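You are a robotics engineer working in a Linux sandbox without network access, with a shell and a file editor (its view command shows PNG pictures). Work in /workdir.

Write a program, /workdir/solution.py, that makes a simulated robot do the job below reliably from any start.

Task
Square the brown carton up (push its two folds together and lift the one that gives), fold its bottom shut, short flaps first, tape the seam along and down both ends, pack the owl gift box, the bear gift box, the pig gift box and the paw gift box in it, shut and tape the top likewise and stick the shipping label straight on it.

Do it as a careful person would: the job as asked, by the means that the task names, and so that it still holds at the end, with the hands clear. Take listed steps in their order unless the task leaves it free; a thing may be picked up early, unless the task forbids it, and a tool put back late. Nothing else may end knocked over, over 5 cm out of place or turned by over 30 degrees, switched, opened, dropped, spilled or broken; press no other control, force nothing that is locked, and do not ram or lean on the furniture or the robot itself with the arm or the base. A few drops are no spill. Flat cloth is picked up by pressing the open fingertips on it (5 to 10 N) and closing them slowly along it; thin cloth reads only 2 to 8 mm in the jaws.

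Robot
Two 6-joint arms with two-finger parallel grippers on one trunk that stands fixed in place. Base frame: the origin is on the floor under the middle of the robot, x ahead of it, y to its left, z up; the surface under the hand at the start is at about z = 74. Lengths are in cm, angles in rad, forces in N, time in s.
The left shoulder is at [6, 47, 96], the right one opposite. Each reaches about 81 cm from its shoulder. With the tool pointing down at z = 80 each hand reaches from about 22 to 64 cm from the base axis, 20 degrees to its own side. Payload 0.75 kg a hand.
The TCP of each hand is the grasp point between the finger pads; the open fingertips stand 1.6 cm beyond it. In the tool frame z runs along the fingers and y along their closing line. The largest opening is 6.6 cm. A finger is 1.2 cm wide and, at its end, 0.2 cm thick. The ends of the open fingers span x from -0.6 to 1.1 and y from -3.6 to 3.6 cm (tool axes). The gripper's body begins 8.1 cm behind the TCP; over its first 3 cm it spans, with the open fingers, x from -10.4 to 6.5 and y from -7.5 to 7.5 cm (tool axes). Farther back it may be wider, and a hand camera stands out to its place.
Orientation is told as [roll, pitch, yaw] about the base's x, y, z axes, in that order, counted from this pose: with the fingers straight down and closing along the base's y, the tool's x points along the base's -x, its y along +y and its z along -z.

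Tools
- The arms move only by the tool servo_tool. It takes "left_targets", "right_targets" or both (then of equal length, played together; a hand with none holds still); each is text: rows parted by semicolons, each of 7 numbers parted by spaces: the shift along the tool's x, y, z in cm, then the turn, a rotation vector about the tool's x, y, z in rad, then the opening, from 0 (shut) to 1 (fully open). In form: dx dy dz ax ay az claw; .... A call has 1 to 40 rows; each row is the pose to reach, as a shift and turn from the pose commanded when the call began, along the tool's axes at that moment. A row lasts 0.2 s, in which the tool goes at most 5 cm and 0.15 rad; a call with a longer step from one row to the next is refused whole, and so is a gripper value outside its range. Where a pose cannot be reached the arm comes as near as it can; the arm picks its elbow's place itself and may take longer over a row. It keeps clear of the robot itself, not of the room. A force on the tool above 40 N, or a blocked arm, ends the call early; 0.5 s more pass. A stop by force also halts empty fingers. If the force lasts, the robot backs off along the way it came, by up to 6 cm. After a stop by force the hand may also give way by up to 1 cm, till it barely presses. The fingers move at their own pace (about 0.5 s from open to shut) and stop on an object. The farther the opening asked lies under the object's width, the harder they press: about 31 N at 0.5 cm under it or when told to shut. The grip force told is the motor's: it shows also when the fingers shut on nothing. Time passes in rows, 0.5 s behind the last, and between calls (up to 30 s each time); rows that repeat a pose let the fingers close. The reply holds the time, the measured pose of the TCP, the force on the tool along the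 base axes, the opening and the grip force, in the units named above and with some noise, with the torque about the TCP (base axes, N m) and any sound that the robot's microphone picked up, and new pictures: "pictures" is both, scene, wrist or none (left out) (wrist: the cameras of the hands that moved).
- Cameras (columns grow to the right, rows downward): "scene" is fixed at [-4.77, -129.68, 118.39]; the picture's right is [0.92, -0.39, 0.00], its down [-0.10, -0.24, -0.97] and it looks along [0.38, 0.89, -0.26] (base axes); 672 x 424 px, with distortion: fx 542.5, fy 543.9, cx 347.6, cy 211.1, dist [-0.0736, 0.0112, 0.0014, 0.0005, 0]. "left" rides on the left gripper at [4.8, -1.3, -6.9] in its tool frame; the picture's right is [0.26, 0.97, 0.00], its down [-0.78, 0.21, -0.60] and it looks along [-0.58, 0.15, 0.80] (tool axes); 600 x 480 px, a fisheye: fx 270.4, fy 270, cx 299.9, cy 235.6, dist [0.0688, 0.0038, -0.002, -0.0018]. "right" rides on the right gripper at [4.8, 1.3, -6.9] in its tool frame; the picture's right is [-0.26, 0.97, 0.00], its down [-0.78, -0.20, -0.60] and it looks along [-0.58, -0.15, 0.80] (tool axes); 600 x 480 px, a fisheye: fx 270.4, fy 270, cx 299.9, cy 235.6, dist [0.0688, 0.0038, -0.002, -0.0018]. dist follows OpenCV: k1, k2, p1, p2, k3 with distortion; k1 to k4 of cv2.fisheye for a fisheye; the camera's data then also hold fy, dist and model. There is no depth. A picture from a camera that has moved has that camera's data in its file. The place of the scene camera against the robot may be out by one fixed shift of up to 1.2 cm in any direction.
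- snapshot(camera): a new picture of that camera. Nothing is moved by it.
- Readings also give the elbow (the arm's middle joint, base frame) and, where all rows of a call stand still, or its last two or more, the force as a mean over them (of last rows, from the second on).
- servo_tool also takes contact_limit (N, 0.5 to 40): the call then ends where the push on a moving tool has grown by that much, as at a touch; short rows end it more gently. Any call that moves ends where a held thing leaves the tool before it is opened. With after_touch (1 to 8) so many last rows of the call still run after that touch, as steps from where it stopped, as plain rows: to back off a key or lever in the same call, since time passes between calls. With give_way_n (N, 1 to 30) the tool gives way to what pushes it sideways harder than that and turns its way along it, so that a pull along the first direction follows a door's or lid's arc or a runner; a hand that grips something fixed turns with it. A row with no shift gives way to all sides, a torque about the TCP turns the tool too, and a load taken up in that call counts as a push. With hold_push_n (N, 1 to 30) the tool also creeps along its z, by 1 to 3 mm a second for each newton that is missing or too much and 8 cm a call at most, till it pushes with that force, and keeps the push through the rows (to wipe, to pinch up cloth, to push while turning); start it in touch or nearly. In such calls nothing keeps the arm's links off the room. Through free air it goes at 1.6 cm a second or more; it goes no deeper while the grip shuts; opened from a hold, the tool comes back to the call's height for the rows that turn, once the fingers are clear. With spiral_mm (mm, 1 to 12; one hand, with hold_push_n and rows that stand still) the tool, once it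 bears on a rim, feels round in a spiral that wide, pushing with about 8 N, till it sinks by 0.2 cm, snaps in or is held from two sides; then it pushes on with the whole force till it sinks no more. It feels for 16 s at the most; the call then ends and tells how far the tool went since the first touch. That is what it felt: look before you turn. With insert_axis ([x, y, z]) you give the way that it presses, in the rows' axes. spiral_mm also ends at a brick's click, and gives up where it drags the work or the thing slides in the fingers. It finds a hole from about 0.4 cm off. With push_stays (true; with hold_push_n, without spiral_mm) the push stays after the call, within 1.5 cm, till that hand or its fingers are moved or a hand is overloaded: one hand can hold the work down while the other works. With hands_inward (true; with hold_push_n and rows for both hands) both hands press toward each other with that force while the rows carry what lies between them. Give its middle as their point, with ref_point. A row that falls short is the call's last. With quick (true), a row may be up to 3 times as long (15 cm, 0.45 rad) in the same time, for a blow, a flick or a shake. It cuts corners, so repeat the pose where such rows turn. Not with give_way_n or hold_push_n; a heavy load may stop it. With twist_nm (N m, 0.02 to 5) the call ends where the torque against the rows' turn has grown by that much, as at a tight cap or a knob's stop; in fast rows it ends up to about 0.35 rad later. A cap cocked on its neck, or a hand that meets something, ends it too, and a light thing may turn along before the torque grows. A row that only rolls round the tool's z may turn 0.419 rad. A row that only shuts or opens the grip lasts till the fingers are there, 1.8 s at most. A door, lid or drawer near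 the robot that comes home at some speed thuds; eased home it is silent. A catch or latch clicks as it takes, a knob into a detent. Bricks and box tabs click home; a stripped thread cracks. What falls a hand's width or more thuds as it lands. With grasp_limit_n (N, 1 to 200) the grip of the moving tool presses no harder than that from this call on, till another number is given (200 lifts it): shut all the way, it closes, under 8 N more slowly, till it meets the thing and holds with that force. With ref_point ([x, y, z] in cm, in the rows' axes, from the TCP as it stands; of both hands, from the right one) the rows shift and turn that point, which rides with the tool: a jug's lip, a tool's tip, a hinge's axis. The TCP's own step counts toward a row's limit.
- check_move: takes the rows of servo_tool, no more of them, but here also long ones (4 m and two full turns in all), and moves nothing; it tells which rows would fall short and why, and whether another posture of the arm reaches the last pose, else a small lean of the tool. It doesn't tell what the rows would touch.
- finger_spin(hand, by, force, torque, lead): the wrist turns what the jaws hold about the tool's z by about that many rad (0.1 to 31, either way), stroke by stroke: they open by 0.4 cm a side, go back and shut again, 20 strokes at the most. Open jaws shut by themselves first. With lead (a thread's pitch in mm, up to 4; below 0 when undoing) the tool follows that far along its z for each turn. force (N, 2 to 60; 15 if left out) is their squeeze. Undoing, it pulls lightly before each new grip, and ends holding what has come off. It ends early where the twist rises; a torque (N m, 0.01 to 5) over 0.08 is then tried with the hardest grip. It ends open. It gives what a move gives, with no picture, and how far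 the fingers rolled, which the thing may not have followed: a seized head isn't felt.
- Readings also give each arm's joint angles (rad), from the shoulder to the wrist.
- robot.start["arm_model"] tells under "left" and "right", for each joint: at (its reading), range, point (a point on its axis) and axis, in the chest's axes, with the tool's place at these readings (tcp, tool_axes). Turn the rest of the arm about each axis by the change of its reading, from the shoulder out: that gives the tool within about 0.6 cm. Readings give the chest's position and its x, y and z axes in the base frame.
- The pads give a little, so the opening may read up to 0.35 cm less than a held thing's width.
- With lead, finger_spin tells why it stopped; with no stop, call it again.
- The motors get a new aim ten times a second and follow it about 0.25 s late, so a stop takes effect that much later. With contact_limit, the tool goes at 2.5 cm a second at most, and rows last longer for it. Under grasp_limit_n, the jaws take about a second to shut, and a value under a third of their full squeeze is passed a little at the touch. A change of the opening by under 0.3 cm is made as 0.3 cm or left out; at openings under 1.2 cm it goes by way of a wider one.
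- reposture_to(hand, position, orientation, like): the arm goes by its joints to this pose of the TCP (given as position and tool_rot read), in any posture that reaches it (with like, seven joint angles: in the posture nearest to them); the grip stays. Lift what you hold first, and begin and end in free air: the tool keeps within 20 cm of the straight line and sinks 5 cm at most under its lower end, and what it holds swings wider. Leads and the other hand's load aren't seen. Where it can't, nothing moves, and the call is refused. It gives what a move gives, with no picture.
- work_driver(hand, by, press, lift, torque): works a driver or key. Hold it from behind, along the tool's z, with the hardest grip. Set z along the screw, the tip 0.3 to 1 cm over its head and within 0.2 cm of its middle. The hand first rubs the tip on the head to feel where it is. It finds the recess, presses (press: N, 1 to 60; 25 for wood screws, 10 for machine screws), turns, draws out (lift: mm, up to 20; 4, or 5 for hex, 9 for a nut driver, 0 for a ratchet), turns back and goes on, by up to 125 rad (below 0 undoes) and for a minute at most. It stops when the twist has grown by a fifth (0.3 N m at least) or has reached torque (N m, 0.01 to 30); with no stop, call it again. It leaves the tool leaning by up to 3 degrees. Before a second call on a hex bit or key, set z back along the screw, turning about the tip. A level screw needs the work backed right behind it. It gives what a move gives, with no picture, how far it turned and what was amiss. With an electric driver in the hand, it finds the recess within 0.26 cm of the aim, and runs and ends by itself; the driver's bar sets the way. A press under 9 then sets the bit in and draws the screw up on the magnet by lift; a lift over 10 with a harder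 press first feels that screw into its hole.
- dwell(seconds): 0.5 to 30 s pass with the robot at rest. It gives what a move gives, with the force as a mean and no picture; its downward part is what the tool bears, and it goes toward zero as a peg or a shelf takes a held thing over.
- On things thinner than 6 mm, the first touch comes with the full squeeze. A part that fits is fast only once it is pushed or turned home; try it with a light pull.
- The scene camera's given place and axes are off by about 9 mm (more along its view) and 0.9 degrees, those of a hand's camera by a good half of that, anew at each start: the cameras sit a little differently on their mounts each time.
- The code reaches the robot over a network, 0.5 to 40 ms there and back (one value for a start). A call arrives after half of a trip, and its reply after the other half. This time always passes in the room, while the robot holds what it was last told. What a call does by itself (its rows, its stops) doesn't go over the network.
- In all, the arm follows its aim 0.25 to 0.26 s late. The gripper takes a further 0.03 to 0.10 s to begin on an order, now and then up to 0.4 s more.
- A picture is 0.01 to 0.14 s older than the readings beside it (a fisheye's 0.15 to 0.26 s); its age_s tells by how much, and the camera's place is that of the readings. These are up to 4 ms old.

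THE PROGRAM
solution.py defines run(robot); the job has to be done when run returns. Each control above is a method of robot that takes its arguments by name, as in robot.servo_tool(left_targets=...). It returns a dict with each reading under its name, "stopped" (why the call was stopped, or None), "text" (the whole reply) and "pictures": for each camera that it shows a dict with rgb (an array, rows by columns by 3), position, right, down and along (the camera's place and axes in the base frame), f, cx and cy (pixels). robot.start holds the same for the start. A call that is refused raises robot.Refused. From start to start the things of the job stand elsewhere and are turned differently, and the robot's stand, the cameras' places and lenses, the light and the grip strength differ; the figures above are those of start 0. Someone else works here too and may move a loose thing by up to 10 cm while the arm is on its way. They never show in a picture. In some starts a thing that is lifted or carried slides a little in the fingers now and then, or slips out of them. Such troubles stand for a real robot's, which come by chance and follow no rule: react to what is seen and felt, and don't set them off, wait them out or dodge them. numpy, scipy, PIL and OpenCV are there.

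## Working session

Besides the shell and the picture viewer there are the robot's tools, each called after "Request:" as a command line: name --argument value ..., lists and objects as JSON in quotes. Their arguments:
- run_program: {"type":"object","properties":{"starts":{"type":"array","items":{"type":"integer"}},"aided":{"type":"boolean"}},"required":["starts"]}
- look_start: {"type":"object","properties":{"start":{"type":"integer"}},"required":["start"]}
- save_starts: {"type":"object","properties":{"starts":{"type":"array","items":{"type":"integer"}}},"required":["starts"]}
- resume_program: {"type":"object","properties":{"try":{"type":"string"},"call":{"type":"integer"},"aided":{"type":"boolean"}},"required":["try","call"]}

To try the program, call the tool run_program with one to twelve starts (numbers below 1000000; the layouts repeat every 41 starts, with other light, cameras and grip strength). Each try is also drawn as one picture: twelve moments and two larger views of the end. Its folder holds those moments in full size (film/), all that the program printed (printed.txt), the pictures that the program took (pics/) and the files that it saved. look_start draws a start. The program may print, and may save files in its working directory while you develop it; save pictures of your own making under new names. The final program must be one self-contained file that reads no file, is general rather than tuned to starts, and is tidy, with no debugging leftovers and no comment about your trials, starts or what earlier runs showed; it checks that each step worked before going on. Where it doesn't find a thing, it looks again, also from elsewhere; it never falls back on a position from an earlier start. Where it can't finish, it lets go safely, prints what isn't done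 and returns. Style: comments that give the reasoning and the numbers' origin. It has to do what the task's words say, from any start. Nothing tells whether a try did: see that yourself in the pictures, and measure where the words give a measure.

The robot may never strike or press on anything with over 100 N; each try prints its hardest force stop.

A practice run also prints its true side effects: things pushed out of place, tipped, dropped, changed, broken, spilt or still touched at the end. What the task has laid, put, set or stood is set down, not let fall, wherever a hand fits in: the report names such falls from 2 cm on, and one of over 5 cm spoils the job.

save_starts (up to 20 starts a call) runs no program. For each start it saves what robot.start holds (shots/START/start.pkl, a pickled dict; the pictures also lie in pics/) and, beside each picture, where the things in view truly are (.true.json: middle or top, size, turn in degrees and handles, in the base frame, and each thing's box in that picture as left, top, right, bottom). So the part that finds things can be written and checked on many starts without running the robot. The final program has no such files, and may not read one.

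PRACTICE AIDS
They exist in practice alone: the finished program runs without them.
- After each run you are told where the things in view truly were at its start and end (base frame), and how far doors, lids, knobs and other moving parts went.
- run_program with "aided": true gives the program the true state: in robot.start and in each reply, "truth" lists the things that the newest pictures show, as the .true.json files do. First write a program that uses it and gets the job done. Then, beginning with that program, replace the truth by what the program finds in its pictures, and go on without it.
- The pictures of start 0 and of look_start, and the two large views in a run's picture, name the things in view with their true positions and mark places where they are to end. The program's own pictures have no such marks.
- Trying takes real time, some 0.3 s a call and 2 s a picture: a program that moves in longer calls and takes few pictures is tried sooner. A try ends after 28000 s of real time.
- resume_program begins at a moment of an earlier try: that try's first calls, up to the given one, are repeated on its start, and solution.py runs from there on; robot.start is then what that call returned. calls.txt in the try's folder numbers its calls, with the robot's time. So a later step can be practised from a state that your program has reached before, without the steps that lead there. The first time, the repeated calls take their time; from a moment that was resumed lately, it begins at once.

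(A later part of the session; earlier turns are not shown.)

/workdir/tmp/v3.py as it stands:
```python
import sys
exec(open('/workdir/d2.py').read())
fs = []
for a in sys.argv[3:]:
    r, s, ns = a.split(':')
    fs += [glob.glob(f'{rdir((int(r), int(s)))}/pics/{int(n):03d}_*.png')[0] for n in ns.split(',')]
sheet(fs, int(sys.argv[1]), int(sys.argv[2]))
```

View /workdir/tmp/a.png

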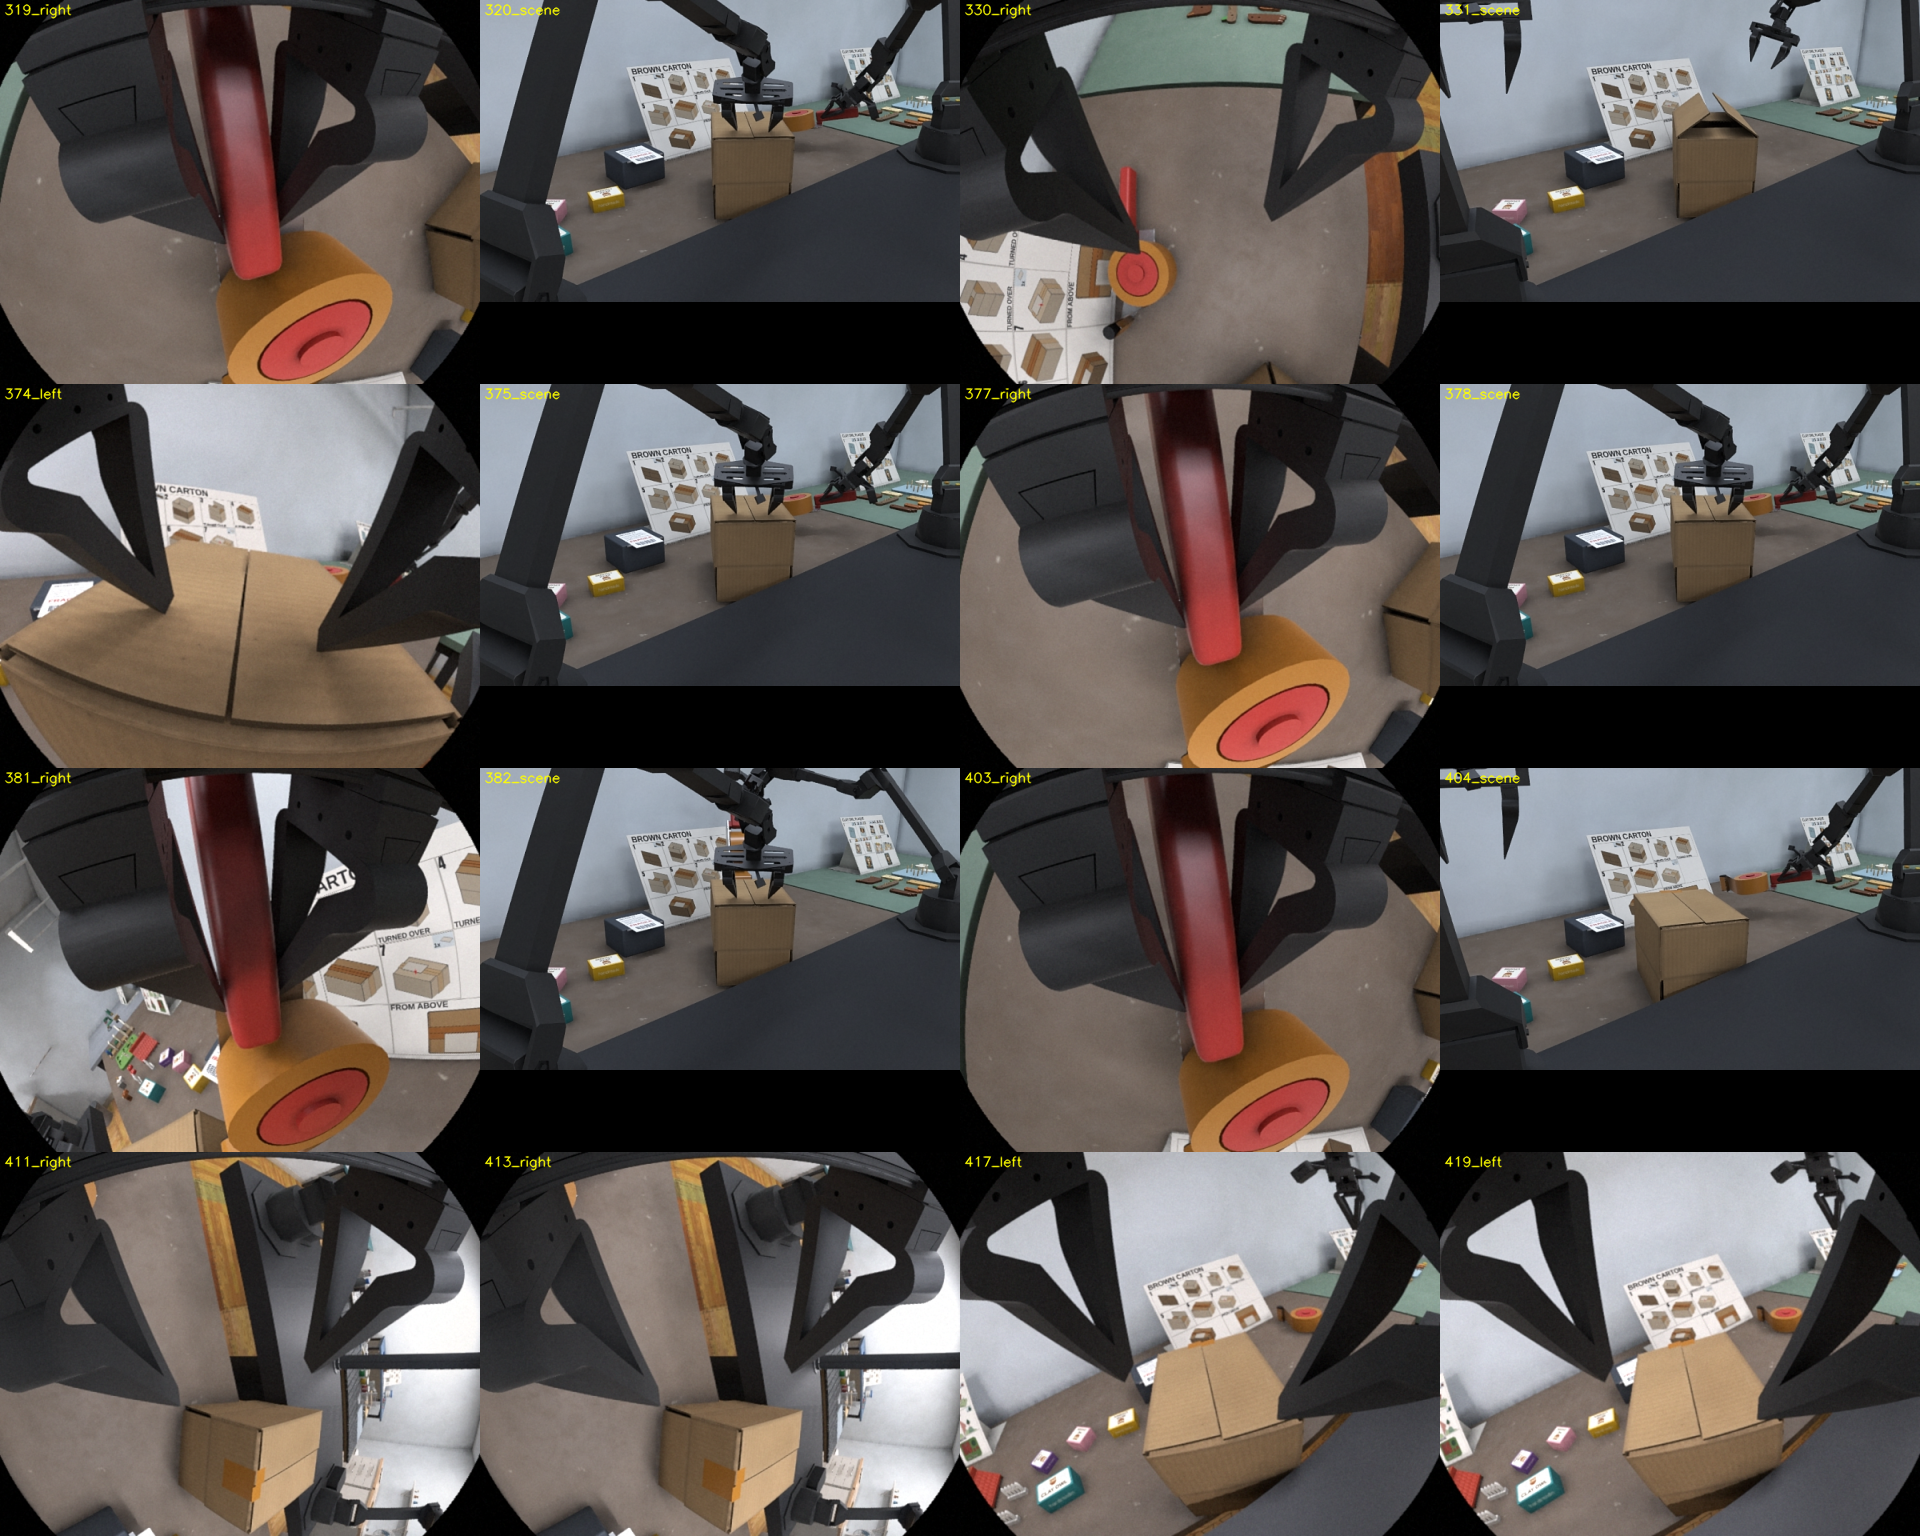

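```bash
cd /workdir && sed -n 260,420p p/70_plans.py
```

```text
            best = min(best, plans(aside), key=total_cost)
    return best


def plan_slide(scene, carton, goal, side=RIGHT, beside=NOTHING):
    """One flap is pinched down to its crease, and the carton is led over the table by it."""
    standing = [i for i in range(4) if abs(carton.flaps[i]) < 55]
    expect(standing, 'no flap stands up to lead the carton by')
    o = options(flap=standing, roll=(90, -90), tilt=(0, -15, 15), short=(0.8, 2.5))
    flap = o.flap.astype(int)
    share = vec(0, 0, 0.25, 0.5, 0.75, 1, 1)
    track = (at(*np.outer(place(goal.pose) - place(carton.pose), share)) @ carton.pose
             @ rz(share * wrap(yaw(goal.pose) - yaw(carton.pose), 180)))
    creases = track @ carton.creases[flap] @ ry(carton.flaps[flap])
    paths = creases @ at(z=o.short + vec(10, 0, 0, 0, 0, 0, 10)) @ pointing(0, 0, o.roll, o.tilt)
    cost = (o.tilt / 20) ** 2 + o.short / 2 + (carton.flaps[flap] / 40) ** 2
    edge = Block(creases @ at(z=FLAP / 2 - 1.5), vec(0.2, WIDTH, FLAP / 2), 9)
    return scene.best(side, paths, 0.6, scene.blocks('carton') + [edge], o, cost, beside=beside)


# ---- Taping

# The nose-heavy gun may swivel in the fingers until its handle rests against the palm. So the
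# hand takes it leaning most of that way, and the carton is taped where both leans are in reach.
GUN_HANG, GUN_STOP = 43, 60


def gun_grip(hang):
    """The hand in the gun's frame: at the front of the handle, which is nearest to its balance,
    and with the camera toward the nose, so that the handle has room to swivel up."""
    return at(4.85) @ pointing(0, hang, 180) @ PAD


def gun_at(x, z, tilt):
    """The gun in the carton's frame, with its roller at x and z and its handle `tilt` ahead. It is
    aimed beside the seam by what the wrist gives under its weight."""
    return at(x, -0.5, z) @ ry(90 + tilt) @ rx(-90) @ at(*-Gun.ROLLER)


def plan_take_gun(scene, gun):
    """The wrist's end stop may be in the way; a grip a little askew just turns the gun."""
    o = options(askew=(0, -4, 4, -8, 8, -12, 12), hang=GUN_HANG - vec(0, 7, 14))
    paths = gun.pose @ at(4.85, 0, vec(13, 5, 0)) @ rz(o.askew) @ at(-4.85) @ gun_grip(o.hang)
    scene = scene.without('gun')
    scene.bare = np.maximum(scene.bare, 3)  # there is no other grip, whatever lies near
    return scene.best(RIGHT, paths, 0.8, scene.blocks(), o,
                      (o.askew / 10) ** 2 + ((o.hang - GUN_HANG) / 12) ** 2, enough=1)


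def plan_put_gun(home, first_grip, grip):
    """Nose first; then the handle is lowered, and swivels back in the fingers. The gun is turned a
    little if the wrist would come too near straight on that way. Returns its pose and the hand's."""
    turns, share, nose = np.arange(-12, 13, 2), np.linspace(1, 0, 7), at(24.3, 0, -Gun.HEIGHT)
    swivel = max(to_steps(first_grip @ inv(grip))[4], 0)
    spots = home.pose @ at(4.85) @ rz(turns) @ at(-4.85)
    paths = spots[:, None] @ nose @ ry(share * swivel) @ inv(nose) @ blend(first_grip, grip, share)
    paths = chain(at(z=5) @ paths[:, :1], paths)
    best = np.argmin(shortfall(joint_room(*posture(RIGHT, paths)).min(1), 1.5) + (turns / 12) ** 2)
    return spots[best], paths[best]


def plan_right_gun(scene, gun, home):
    """A fallen gun is led over the table by its handle, as far toward its place as the arm can.
    One that stands is rolled until it tips onto its proper side; one on the wrong side, until it
    stands. Where there is no room to roll it, it is only fetched."""
    rolled = 90 * round(atan2(gun.pose[2, 1], gun.pose[2, 2]) / 90)
    wanted = {0: 0, 90: -48, -90: 48}.get(rolled, 82)
    share, hub = np.linspace(0, 1, 6), place(gun.pose @ at(*Gun.HUB))
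    way, turn = place(home.pose @ at(*Gun.HUB)) - hub, wrap(yaw(home.pose) - yaw(gun.pose))
    o = options(shift=(1, 0.5, 0), out=(0, 8), turn=(turn, turn / 2, 0, -35, 35), rolling=list({0, wanted}),
                x=(2.5, -2.5), lean=vec(0, -20, 20, -40, 40) - 30 * gun.pose[2, 0],
                tilt=(0, -15, 15, -30, 30), roll=(0, 180))
    level = at(*hub) @ rz(yaw(gun.pose))
    track = (at((way[0] * o.shift + o.out) * share, way[1] * o.shift * share) @ level
             @ rz(o.turn * share) @ rx(o.rolling * share) @ inv(level) @ gun.pose)
    rims = np.vstack([Gun.rims[:, 0], Gun.plate[:, 0], Gun.ROLLER + lattice([0], [-1.25], (-2.4, 2.4))])
    lowest = apply(track, rims)[..., 2].min(-1)
    track = at(z=lowest[:, :1] - lowest) @ track
    paths = track @ at(o.x) @ rx(o.tilt * (1 - share) - rolled) @ pointing(0, o.lean, o.roll) @ PAD
    paths = chain(paths[:, :1] @ at(z=-9), paths, at(z=1.5) @ paths[:, -1:] @ at(z=-7))
    scene = scene.without('gun')
    scene.bare = np.maximum(scene.bare, 1.5 + scene.bare / 5)  # it has to be fetched, whatever lies near
    gaps = np.delete(scene.gaps(moved(track, Gun.bulk), scene.blocks()), 1, -1)
    cost = ((norm(way) * (1 - o.shift) + o.out) / 5 + (wrap(turn - o.turn) / 35) ** 2
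            + 20 * (o.rolling != wanted) + np.abs(o.lean) / 30 + (o.tilt / 12) ** 2 - o.x / 5)
    cost = cost[:, 0] + 10 * np.maximum(np.minimum(gaps[:, :1], 0) - gaps, 0).max((1, 2))
    frames = chain(track[:, :1], track, track[:, -1:])
    head = [part._replace(pose=frames @ part.pose) for part in Gun.parts[1:]]
    return scene.best(RIGHT, paths, 0.9, scene.blocks() + head, o, cost, enough=1.5)


# The roller's way: x, z, the gun's tilt, and the push along x and z. The roller's radius is 1.25,
# and the gun gives by 0.5 in the fingers. Tape sticks under about 4 N and takes as much to unwind.
# The roller goes wide of both corners, because it would catch in the step between the flaps and
# the wall; the tape is drawn taut over them. It stops short of the middle of the walls, where the
# other seam's tape ends. On the far wall the gun gives more, which takes 2 N off the push.
ON_WALL, ON_TOP, TAPE_DOWN = LENGTH + BOARD + 0.75, BOARD / 2 + 0.75, -3.9
TAPE_START = vec((-15, -1, -30, 0, 0), (-ON_WALL - 2, TAPE_DOWN, -40, 0, 0),
                 (-ON_WALL - 0.5, TAPE_DOWN, -40, 1, 0), (-ON_WALL, TAPE_DOWN, -40, 5.5, 0))
TAPE_UP = vec((-ON_WALL, -2.8, -38, 5.5, 4), (-ON_WALL, 0.2, -33, 5.5, 5), (-12.3, 1.4, -29, 3, 5),
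              (-11.7, 1.9, -24, 2, 3), (-10.8, 1.4, -15, 2, -3), (-10.5, ON_TOP, -8, 1, -12),
              (-3, ON_TOP, 0, 2, -13))
TAPE_ON = vec((5, ON_TOP, 15, 2, -13), (10, ON_TOP, 35, 2, -12), (12, ON_TOP, 40, 1, -9),
              (13, 1.4, 43, 0, -4), (14.3, 0.9, 47, 0, 0), (14.3, -1.7, 52, 0, 0),
              (ON_WALL, -1.7, 57, -7.5, 0), (ON_WALL, TAPE_DOWN, 62, -7.5, -1))
TAPE_CUT = vec(*[(ON_WALL, TAPE_DOWN, tilt, -4, 0) for tilt in (48, 40, 32, 24)])
TAPE_OFF = vec((17, TAPE_DOWN, 35, 0, 0), (16, 5, 10, 0, 0))


def plan_hold(scene, carton):
    """The left hand's two holds: open, with a finger on each long flap and its camera looking
    along the seam; and, once the tape holds the flaps, shut and beside the gun's way."""
    shut = carton.with_flaps(range(4), 90)
    blocks = scene.blocks('carton', 'gun') + worked_on(shut.blocks(), 5)
    o = options(azimuth=(150, 160, 170, 180), lean=(28, 35, 42, 48))
    paths = carton.pose @ at(6, 0, vec(10, 0.3)) @ pointing(o.azimuth, o.lean)
    both = scene.best(LEFT, paths, 1, blocks, o, ((o.azimuth - 170) / 25) ** 2 + ((o.lean - 35) / 15) ** 2)
    o = options(azimuth=(95, 110, 125, 140), lean=(40, 47), x=(1, 3))
    paths = carton.pose @ at(o.x, -5.8, vec(5, 0.4)) @ pointing(o.azimuth, o.lean)
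    return both, scene.best(LEFT, paths, 0, blocks, o, ((o.azimuth - 110) / 25) ** 2 + o.x / 5 - o.lean / 50 + 1)


def plan_tape(scene, carton, grip, holds):
    halves = np.vstack([TAPE_START, TAPE_UP]), np.vstack([TAPE_ON, TAPE_CUT, TAPE_OFF])
    path = carton.pose @ gun_at(*np.vstack(halves).T[:3]) @ grip
    beside = np.repeat([hold.swept[-1] for hold in holds], [len(half) for half in halves], 0)
    return scene.best(RIGHT, path[None], 0.3, scene.blocks('carton', 'gun'), options(only=[0]),
                      load=moved(inv(grip), Gun.bulk), beside=beside, enough=1.5)


# ---- Turning over

def plan_steady(scene, carton):
    """The left fingertips on the taped end, to pin the carton while the right ones push in."""
    o = options(azimuth=range(140, 260, 20), lean=(10, 20, 30, 40), x=(1, 3))
    paths = carton.pose @ at(o.x, 5.5, vec(8, 0.4)) @ pointing(o.azimuth, o.lean)
    return scene.best(LEFT, paths, 0, scene.blocks('carton'), o, (o.lean / 40) ** 2 + o.x / 5)


def plan_turn_over(scene, carton, goal):
    """A shut carton offers only one grip: the side edge of a long flap at its open end. One finger
    nudges the short flap in to get behind it. The carton is rolled over about the seam with that
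    flap passing over the top. The hand then points upward, which the table doesn't allow, so the
    carton is set on its far edge and laid down while the flap swivels in the fingers."""
    o = options(pitch=(28, 34), level=(2, 8), high=(20, 23), late=(0, 1), flap=(1, -1))
    half = carton.height / 2
    start = carton.pose @ at(z=-half)

    def grip(pitch, out=0.0):
        return (at(1.8 - LENGTH - out, o.flap * (WIDTH + BOARD / 2), 3.7 - half)
                @ pointing(0, 90 - pitch) @ PAD)

    tilts = (o.pitch + o.level) * vec(1, 0.75, 0.5, 0.25, 0)
    landing = (goal.pose @ at(LENGTH + 0.2, 0, -goal.height) @ ry(tilts)
               @ at(-LENGTH - 0.2, 0, half + BOARD / 2) @ rx(180))
    rolled = np.linspace(0, 1, 9)
    share = np.where(o.late, rolled ** 2, rolled)
    first, last = place(start) + 8 * Z, place(landing[:, :1]) + 4 * Z
    x, y, z = np.moveaxis(first + share[..., None] * (last - first), -1, 0)
    z = z + (TABLE + o.high - z) * sin(180 * rolled)
    track = (at(x, y, z) @ rz(yaw(start) + share * wrap(yaw(goal.pose) - yaw(start)))
```

```bash
cd /workdir && python3 tmp/v3.py 4 480 121:212:666,673,703,709,732,739,768,774,797,804,833,839,920,926,985,991
```

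```text
(no output)
```

View /workdir/tmp/a.png

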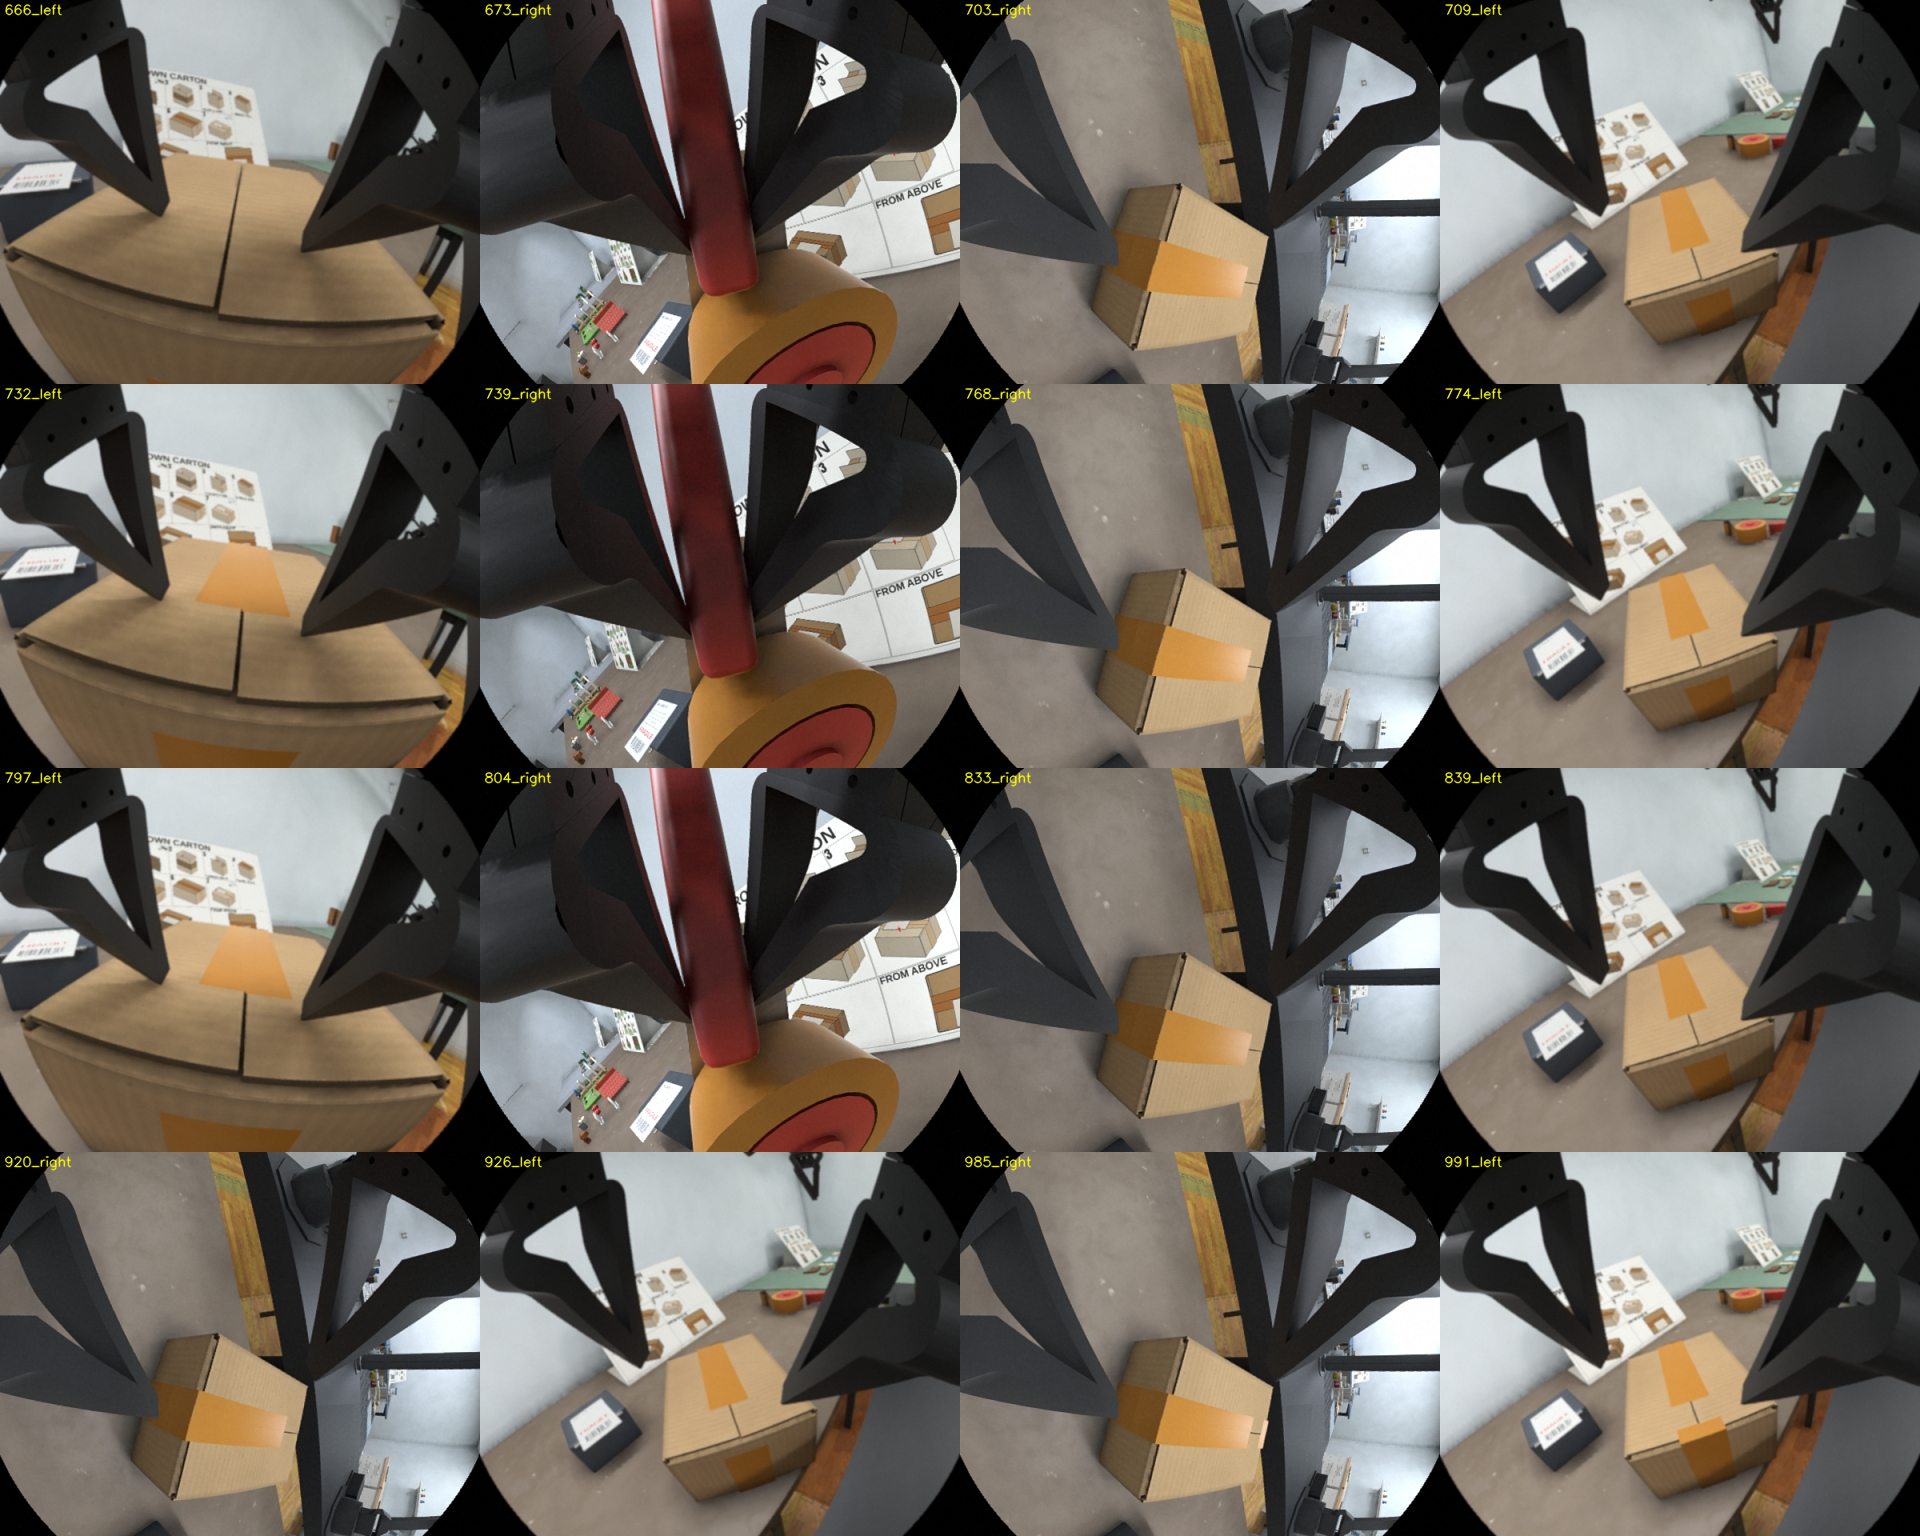

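```bash
cd /workdir && cat mkf.py add_trace.py dev_job.py dev_log.py; awk '$1>=600 && $1<=680 {printf "%s:%s:%s ", $1, $2, substr($4,1,2)}' runs/121_start212/calls.txt; echo;  awk '$1>=325 && $1<=392 {printf "%s:%s:%s ", $1, $2, substr($4,1,2)}' runs/121_start208/calls.txt
```

```text
"""mkf.py RUN START CALL STEP LAST 'carton expr' [add]: dev build that resumes a final run"""
exec(open('/workdir/d2.py').read())
import zlib, py_compile
r, n, call, first, last = map(int, sys.argv[1:6]); E = eyes_after_survey((r, n)); f = f'/workdir/tmp/job{r}_{n}.pkl'
job = Job(SimpleNamespace(Refused=KeyError, start=shot(0)[0])); job.things.update(E.scene.things); job.scene.edge, job.scene.bare = E.scene.edge, E.scene.bare
if not os.path.exists(f):
    job.eyes.survey = lambda: 0; job.lay_out(); pickle.dump({k: freeze(getattr(job, k)) for k in ('folding', 'taping', 'packing', 'packer', 'needed')}, open(f, 'wb'))
J = pickle.load(open(f, 'rb')); folding, taping, packing = (thaw(J[k]) for k in ('folding', 'taping', 'packing')); T = job.things
for g in GIFT_SIZES: del T[g]
C = lambda spot, *f, fl=False: Carton(None, f, fl).put_at(spot)
T['carton'] = eval(sys.argv[6]); print('folding', told(folding), 'taping', told(taping), 'packing', told(packing))
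S = dict(call=call, t=0, things={k: freeze(v) for k, v in T.items()}, map=(job.scene.edge, job.scene.bare), eyes=(E.mounts, E.casts), job=J, hands={s: dict(faults=h.faults) for s, h in E.rig.hands.items()})
s = ''.join(open(f).read() for f in sorted(glob.glob('/workdir/p/[1-8]*.py')) + ['truth.py', 'dev_log.py', 'dev_job.py'] + sys.argv[7:])
s += f"""
RESUME = {zlib.compress(pickle.dumps(S))!r}
FIRST, LAST, RESCUE, QUIET = {first}, {last}, 0, 0
_restore = restore
def restore(job, S):
    _restore(job, S)
    for h in job.rig.hands.values(): h.read(job.rig.robot.start); h.halt()
"""
open('/workdir/solution.py', 'w').write(s); py_compile.compile('/workdir/solution.py', doraise=True)

_send0 = Rig.send
def send_traced(self, commands, **limits):
    f = sys._getframe(); names = []
    while f: names.append(f.f_code.co_name); f = f.f_back
    if names[1:3] != ['move', 'bend']: return _send0(self, commands, **limits)
    n = len(commands[LEFT])
    for a in [0] + list(range(6, n, 3)):
        b = 6 if a == 0 else a + 3
        try: _send0(self, {s: c[a:b] for s, c in commands.items()}, **limits)
        finally:
            self.robot.snapshot(camera='scene'); tr = truth_of('carton', self.scene.things['carton'])
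            say(' r%d' % b, np.r_[place(tr.pose)[:2], yaw(tr.pose)], np.r_[tr.skew, tr.flaps].round().astype(int), *[x for h in self.hands.values() for x in (place(inv(tr.pose) @ h.now), 'm', h.miss @ tr.pose[:3, :3])])
    return False
import sys
Rig.send = send_traced
def attempt1(self, title, step):
    try: step(); return True
    except self.troubles as t: print(t); return False
Job.attempt = attempt1


# ======== DEV: truth comparison, resume ========
DEV.n = 0
class Proxy:
    def __init__(s, robot): s.robot, s.start, s.Refused = robot, robot.start, robot.Refused
    def __getattr__(s, k):
        def call(**kw):
            r = getattr(s.robot, k)(**kw); DEV.n += 1
            if k == 'snapshot': note(r)
            return r
        return call
def truth_of(name, guess, age=1.0):
    T = {k: v for k, v in DEV.T.items() if v['t'] > DEV.t - age}
    try: return true_thing(T, 'flat' if isinstance(guess, Flat) else name, guess)
    except Exception as e: say('truth?', repr(e))
def off(th, tr):
    if tr is None: return '(no truth) at', np.r_[place(th.pose), yaw(th.pose)]
    per = 90 if isinstance(th, Gift) and th.half[0] == th.half[1] else th.PERIOD
    r = ['err', np.r_[place(th.pose) - place(tr.pose), wrap(yaw(th.pose) - yaw(tr.pose), per)]]
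    if isinstance(th, Carton): r += [np.r_[th.skew - tr.skew, th.flaps - tr.flaps].round().astype(int), 'true', np.r_[place(tr.pose), yaw(tr.pose)], np.r_[tr.skew, tr.flaps].round().astype(int)]
    return r
_view, _tried, _glance, _grip_on, _survey, _approach, _grip, _press = Eyes.view, Eyes.tried, Eyes.glance, Eyes.grip_on, Eyes.survey, Job.reach, Rig.grip, Rig.press
def view(self, camera):
    v = _view(self, camera); v.arms = np.vstack([h.bulk() for h in self.rig.hands.values()]); v.crc = zlib.crc32(np.ascontiguousarray(v.rgb).tobytes()); DEV.views = getattr(DEV, 'views', [])[-5:] + [v]; return v
def tried(self, *a, **k):
    g = _tried(self, *a, **k); DEV.merits = getattr(DEV, 'merits', []) + [g.merit]; DEV.tried = (getattr(DEV, 'tried', []) + [g.thing])[-len(DEV.merits):]; return g
def record(self, kind, name, cameras, before, after, **more):
    tr = truth_of(name, after)
    DEV.looks.append(dict(kind=kind, name=name, t=DEV.t, before=freeze(before), after=freeze(after), true=freeze(tr), views=[(v.camera, v.crc, v.pose) for v in DEV.views[-len(cameras):]],
        arms=np.vstack([h.bulk() for h in self.rig.hands.values()]), others=[tuple(b) for b in self.scene.blocks(name)], casts=self.casts, **more))
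    return tr
def glance(self, name, *cameras, **k):
    before, DEV.merits = self.scene.things[name], []
    ok = _glance(self, name, *cameras, **k); th = self.scene.things[name]
    tr = record(self, 'glance', name, cameras, before, th, or_else=[freeze(x) for x in k.get('or_else', ())])
    bad = tr is not None and (not ok or apart(th.pose, tr.pose)[0] > .7 or isinstance(th, Carton) and np.abs(np.r_[th.flaps - tr.flaps, 3 * (th.skew - tr.skew)]).max() > 11)
    if bad or not ok or not QUIET or isinstance(th, Carton) and (not near(before.pose, th.pose, 1.5, 4) or np.abs(before.flaps - th.flaps).max() > 8):
        say('#%d' % (len(DEV.looks) - 1), 'BAD' if bad else 'see' if ok else 'MISS', name, ''.join(c[0] for c in cameras), max([m for m, t in zip(DEV.merits, DEV.tried) if t is th] or DEV.merits[:1]), *off(th, tr))
    if bad and RESCUE: self.scene.things[name] = tr; return True
    return ok
def grip_on(self, side, name, thing, *cameras, **k):
    grip = self.rig.hands[side].load.grip; DEV.merits = []; g = _grip_on(self, side, name, thing, *cameras, **k); tip = self.rig.hands[side].now; th = thing.but(pose=tip @ inv(g))
    tr = record(self, 'grip', name, cameras, thing.but(pose=tip @ inv(grip)), th, tip=tip)
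    if name == 'gun' or not QUIET or not near(g, grip, .5, 4) or max(DEV.merits) < .7:
        say('#%d grip' % (len(DEV.looks) - 1), name, max(DEV.merits), to_steps(inv(g) @ grip), *(('roller err', place(th.pose @ at(*Gun.ROLLER)) - place(tr.pose @ at(*Gun.ROLLER))) if tr and name == 'gun' else ()))
    return g
def survey(self):
    _survey(self)
    say('faults', *[h.faults for h in self.rig.hands.values()]); say(*[x for k, th in self.scene.things.items() for x in (k, off(th, truth_of(k, th, 999))[1])])
_calibrate = Eyes.calibrate
def calibrate(self):
    DEV.states['cal'] = dict(things={k: freeze(v) for k, v in self.scene.things.items()}, views=[(v.camera, v.crc, v.reading, v.arms) for v in self.views], T=DEV.T, casts=self.casts); _calibrate(self)
Eyes.calibrate = calibrate
def approach(self, *a, **k):
    plans = _approach(self, *a, **k)
    for p in plans:
        if p.room < (.5 if QUIET else 1): say('  ', tell(p))
    return plans
def grip(self, side, claw, *a):
    w = _grip(self, side, claw, *a)
    if claw == 0 and not QUIET: say('  width', w, 'miss', self.hands[side].miss)
    return w
def press(self, side, pose, *a):
    f = _press(self, side, pose, *a)
    if not QUIET or apart(f, pose)[0] > .6: say('  press', side, place(f) - place(pose))
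    return f
Eyes.view, Eyes.tried, Eyes.glance, Eyes.grip_on, Eyes.survey, Job.reach, Rig.grip, Rig.press = view, tried, glance, grip_on, survey, approach, grip, press
def freeze(x): return (type(x).__name__, {k: v for k, v in vars(x).items() if k != 'parts'}) if isinstance(x, Thing) else x
def thaw(x):
    if not isinstance(x, tuple): return x
    if x[0] == 'Gift': return Gift(x[1]['pose'], 2 * x[1]['half'])
    t = object.__new__(globals()[x[0]]); vars(t).update(x[1]); return t
KEPT = ('folding', 'taping', 'packing', 'packer', 'needed')
def save(job):
    return dict(call=DEV.n, t=DEV.t, things={k: freeze(v) for k, v in job.things.items()}, map=(job.scene.edge, job.scene.bare), eyes=(dict(job.eyes.mounts), job.eyes.casts), job={k: freeze(getattr(job, k)) for k in KEPT},
        hands={s: {k: v for k, v in vars(h).items() if k != 'load'} for s, h in job.rig.hands.items()})
def restore(job, S):
    DEV.n = S['call']; job.things.update({k: thaw(v) for k, v in S['things'].items()}); job.scene.edge, job.scene.bare = S['map']; job.eyes.mounts, job.eyes.casts = S['eyes']
    for k, v in S['job'].items(): setattr(job, k, thaw(v))
    for s, h in job.rig.hands.items(): vars(h).update(S['hands'][s])
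_einit = Eyes.__init__
def einit(self, rig):
    if RESUME: self.rig, self.scene, self.views = rig, rig.scene, []
    else: _einit(self, rig)
Eyes.__init__ = einit
_steps = Job.steps
def steps(job):
    if RESUME: restore(job, pickle.loads(zlib.decompress(RESUME)))
    def wrapped(k, title, step):
        def go():
            DEV.states.setdefault(k, save(job)); say('==', k, title)
            try: step()
            except job.troubles as e: say('TROUBLE', e, '<', ' '.join(f'{f.name}:{f.lineno}' for f in traceback.extract_tb(e.__traceback__)[1:-1])); raise
        return title, go
    return [wrapped(k, *s) for k, s in enumerate(_steps(job), 1) if FIRST <= k <= LAST]
Job.steps = steps
_run = run
def run(robot): dev_run(Proxy(robot), _run)
def watch(cls, name, fmt=lambda self, r, *a, **k: [r]):
    f = getattr(cls, name)
    def g(self, *a, **k):
        r = f(self, *a, **k); o = fmt(self, r, *a, **k)
        if o is not None: say(' ', name, *o)
        return r
    setattr(cls, name, g)
watch(Job, 'touch_table', lambda self, r, *a: [r] if abs(r) > .4 else None)
def peek(rig, tag='peek'):
    rig.robot.snapshot(camera='scene'); th = rig.scene.things.get('carton'); tr = truth_of('carton', th if isinstance(th, Carton) else lying(th))
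    if tr: say('  ', tag, np.r_[place(tr.pose), yaw(tr.pose)], np.r_[tr.skew, tr.flaps].round().astype(int))
    return tr
watch(Rig, 'wait', lambda self, r, s: peek(self, 'held') and None if s > 5 and not QUIET else None)
watch(Eyes, 'sees_tape', lambda self, r, *a: None if r == 1 else [r, a])
_let_go = Job.let_go
def let_go(self):
    try: _let_go(self)
    except Exception as e: say('LET GO', repr(e), '<', ' '.join(f'{f.name}:{f.lineno}' for f in traceback.extract_tb(e.__traceback__)[1:-1])); raise
Job.let_go = let_go


# ======== DEV: logging ========
import pickle, time as _time, traceback, zlib
np.set_printoptions(suppress=True, linewidth=200, precision=2)
DEV = SimpleNamespace(T={}, t=0.0, shots=[], calls=[], looks=[], out=[], t0=_time.time(), states={})
def say(*a):
    DEV.out.append('%5.0f ' % DEV.t + ' '.join(str(x.round(1)) if isinstance(x, np.ndarray) else '%.2f' % x if isinstance(x, float) else str(x) for x in a))
def note(reply):
    DEV.t = reply.get('t', DEV.t)
    t = reply.get('truth') or []
    DEV.T = {**DEV.T, **{x['name']: dict(x, t=DEV.t) for x in (t['things'] if isinstance(t, dict) else t)}}
    slim = {k: v for k, v in reply.items() if k not in ('pictures', 'truth', 'text', 'arm_model')}
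    slim = DEV.last = {**getattr(DEV, 'last', {}), 'heard': '', **slim}
    for c, p in (reply.get('pictures') or {}).items():
        DEV.shots.append(dict(camera=c, crc=zlib.crc32(np.ascontiguousarray(p['rgb']).tobytes()), reply=slim, T=DEV.T))
    return slim
_take = Rig.take
def take(self, reply):
    _take(self, reply)
    DEV.calls.append((note(reply), {s: (h.aim, h.now, h.force) for s, h in self.hands.items()}))
    if reply.get('stopped') and 'as much as was asked' not in reply['stopped']: say('STOP', reply['stopped'][:150])
    if reply.get('heard') and (not QUIET or set(reply['heard'].split(', ')) != {'rip'}): say('heard', reply['heard'])
    return reply
Rig.take = take
def dev_run(robot, main):
    note(robot.start)
    try: main(robot)
    except Trouble: pass
    except BaseException as e: say(repr(e), '<', ' '.join(f'{f.name}:{f.lineno}' for f in traceback.extract_tb(e.__traceback__)[3:]))
    say('real %.0f s, %d calls, %d pictures' % (_time.time() - DEV.t0, len(DEV.calls), len(DEV.shots)))
    open('out.txt', 'w').write('\n'.join(DEV.out) + '\n')
    pickle.dump({k: getattr(DEV, k) for k in ('shots', 'calls', 'looks', 'states')}, open('log.pkl', 'wb'))
600:1306.0:dw 601:1306.0:sn 602:1306.1:sn 603:1306.2:sn 604:1312.9:se 605:1333.5:dw 606:1339.1:se 607:1342.9:se 608:1344.8:se 609:1345.9:dw 610:1345.9:sn 611:1346.0:sn 612:1349.6:se 613:1352.4:se 614:1353.5:dw 615:1353.5:sn 616:1353.6:sn 617:1360.1:se 618:1361.2:dw 619:1361.2:sn 620:1361.3:sn 621:1364.4:se 622:1366.0:se 623:1367.5:se 624:1371.8:se 625:1372.9:dw 626:1372.9:sn 627:1373.0:sn 628:1374.3:se 629:1378.7:se 630:1379.4:se 631:1380.4:dw 632:1380.4:sn 633:1380.5:sn 634:1382.0:dw 635:1382.1:sn 636:1382.1:sn 637:1390.2:se 638:1391.2:dw 639:1391.3:sn 640:1391.3:sn 641:1394.7:se 642:1401.4:se 643:1409.7:se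 644:1413.7:se 645:1416.4:se 646:1420.0:se 647:1420.8:se 648:1429.4:se 649:1436.7:se 650:1438.4:se 651:1439.8:se 652:1442.7:se 653:1446.3:se 654:1450.8:se 655:1459.5:se 656:1463.6:se 657:1464.6:dw 658:1464.6:sn 659:1464.7:sn 660:1472.6:se 661:1475.4:se 662:1476.7:se 663:1479.0:se 664:1482.6:se 665:1483.6:dw 666:1483.7:sn 667:1483.7:sn 668:1485.9:sn 669:1491.1:se 670:1494.9:se 671:1495.9:dw 672:1495.9:sn 673:1496.0:sn 674:1499.9:sn 675:1501.9:dw 676:1505.5:se 677:1509.0:se 678:1511.8:se 679:1512.8:dw 680:1512.8:sn 
325:723.9:dw 326:723.9:sn 327:724.0:sn 328:727.1:se 329:728.6:se 330:730.1:se 331:734.4:se 332:735.4:dw 333:735.4:sn 334:735.5:sn 335:736.9:se 336:741.2:se 337:741.9:se 338:742.9:dw 339:743.0:sn 340:743.0:sn 341:744.5:dw 342:744.5:sn 343:744.5:sn 344:752.6:se 345:753.6:dw 346:753.7:sn 347:753.7:sn 348:757.0:se 349:763.7:se 350:772.1:se 351:776.0:se 352:778.7:se 353:782.0:se 354:783.0:se 355:791.5:se 356:799.0:se 357:800.8:se 358:802.1:se 359:803.4:se 360:804.8:se 361:808.3:se 362:811.8:se 363:815.9:se 364:824.6:se 365:827.4:se 366:828.4:dw 367:828.4:sn 368:828.5:sn 369:836.4:se 370:839.1:se 371:840.4:se 372:842.8:se 373:846.1:se 374:847.1:dw 375:847.1:sn 376:847.2:sn 377:849.9:sn 378:855.1:se 379:858.5:se 380:859.5:dw 381:859.5:sn 382:859.6:sn 383:860.2:sn 384:862.3:dw 385:864.2:se 386:865.3:dw 387:865.3:sn 388:865.4:sn 389:889.0:se 390:891.4:se 391:892.4:dw 392:892.4:sn 
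```

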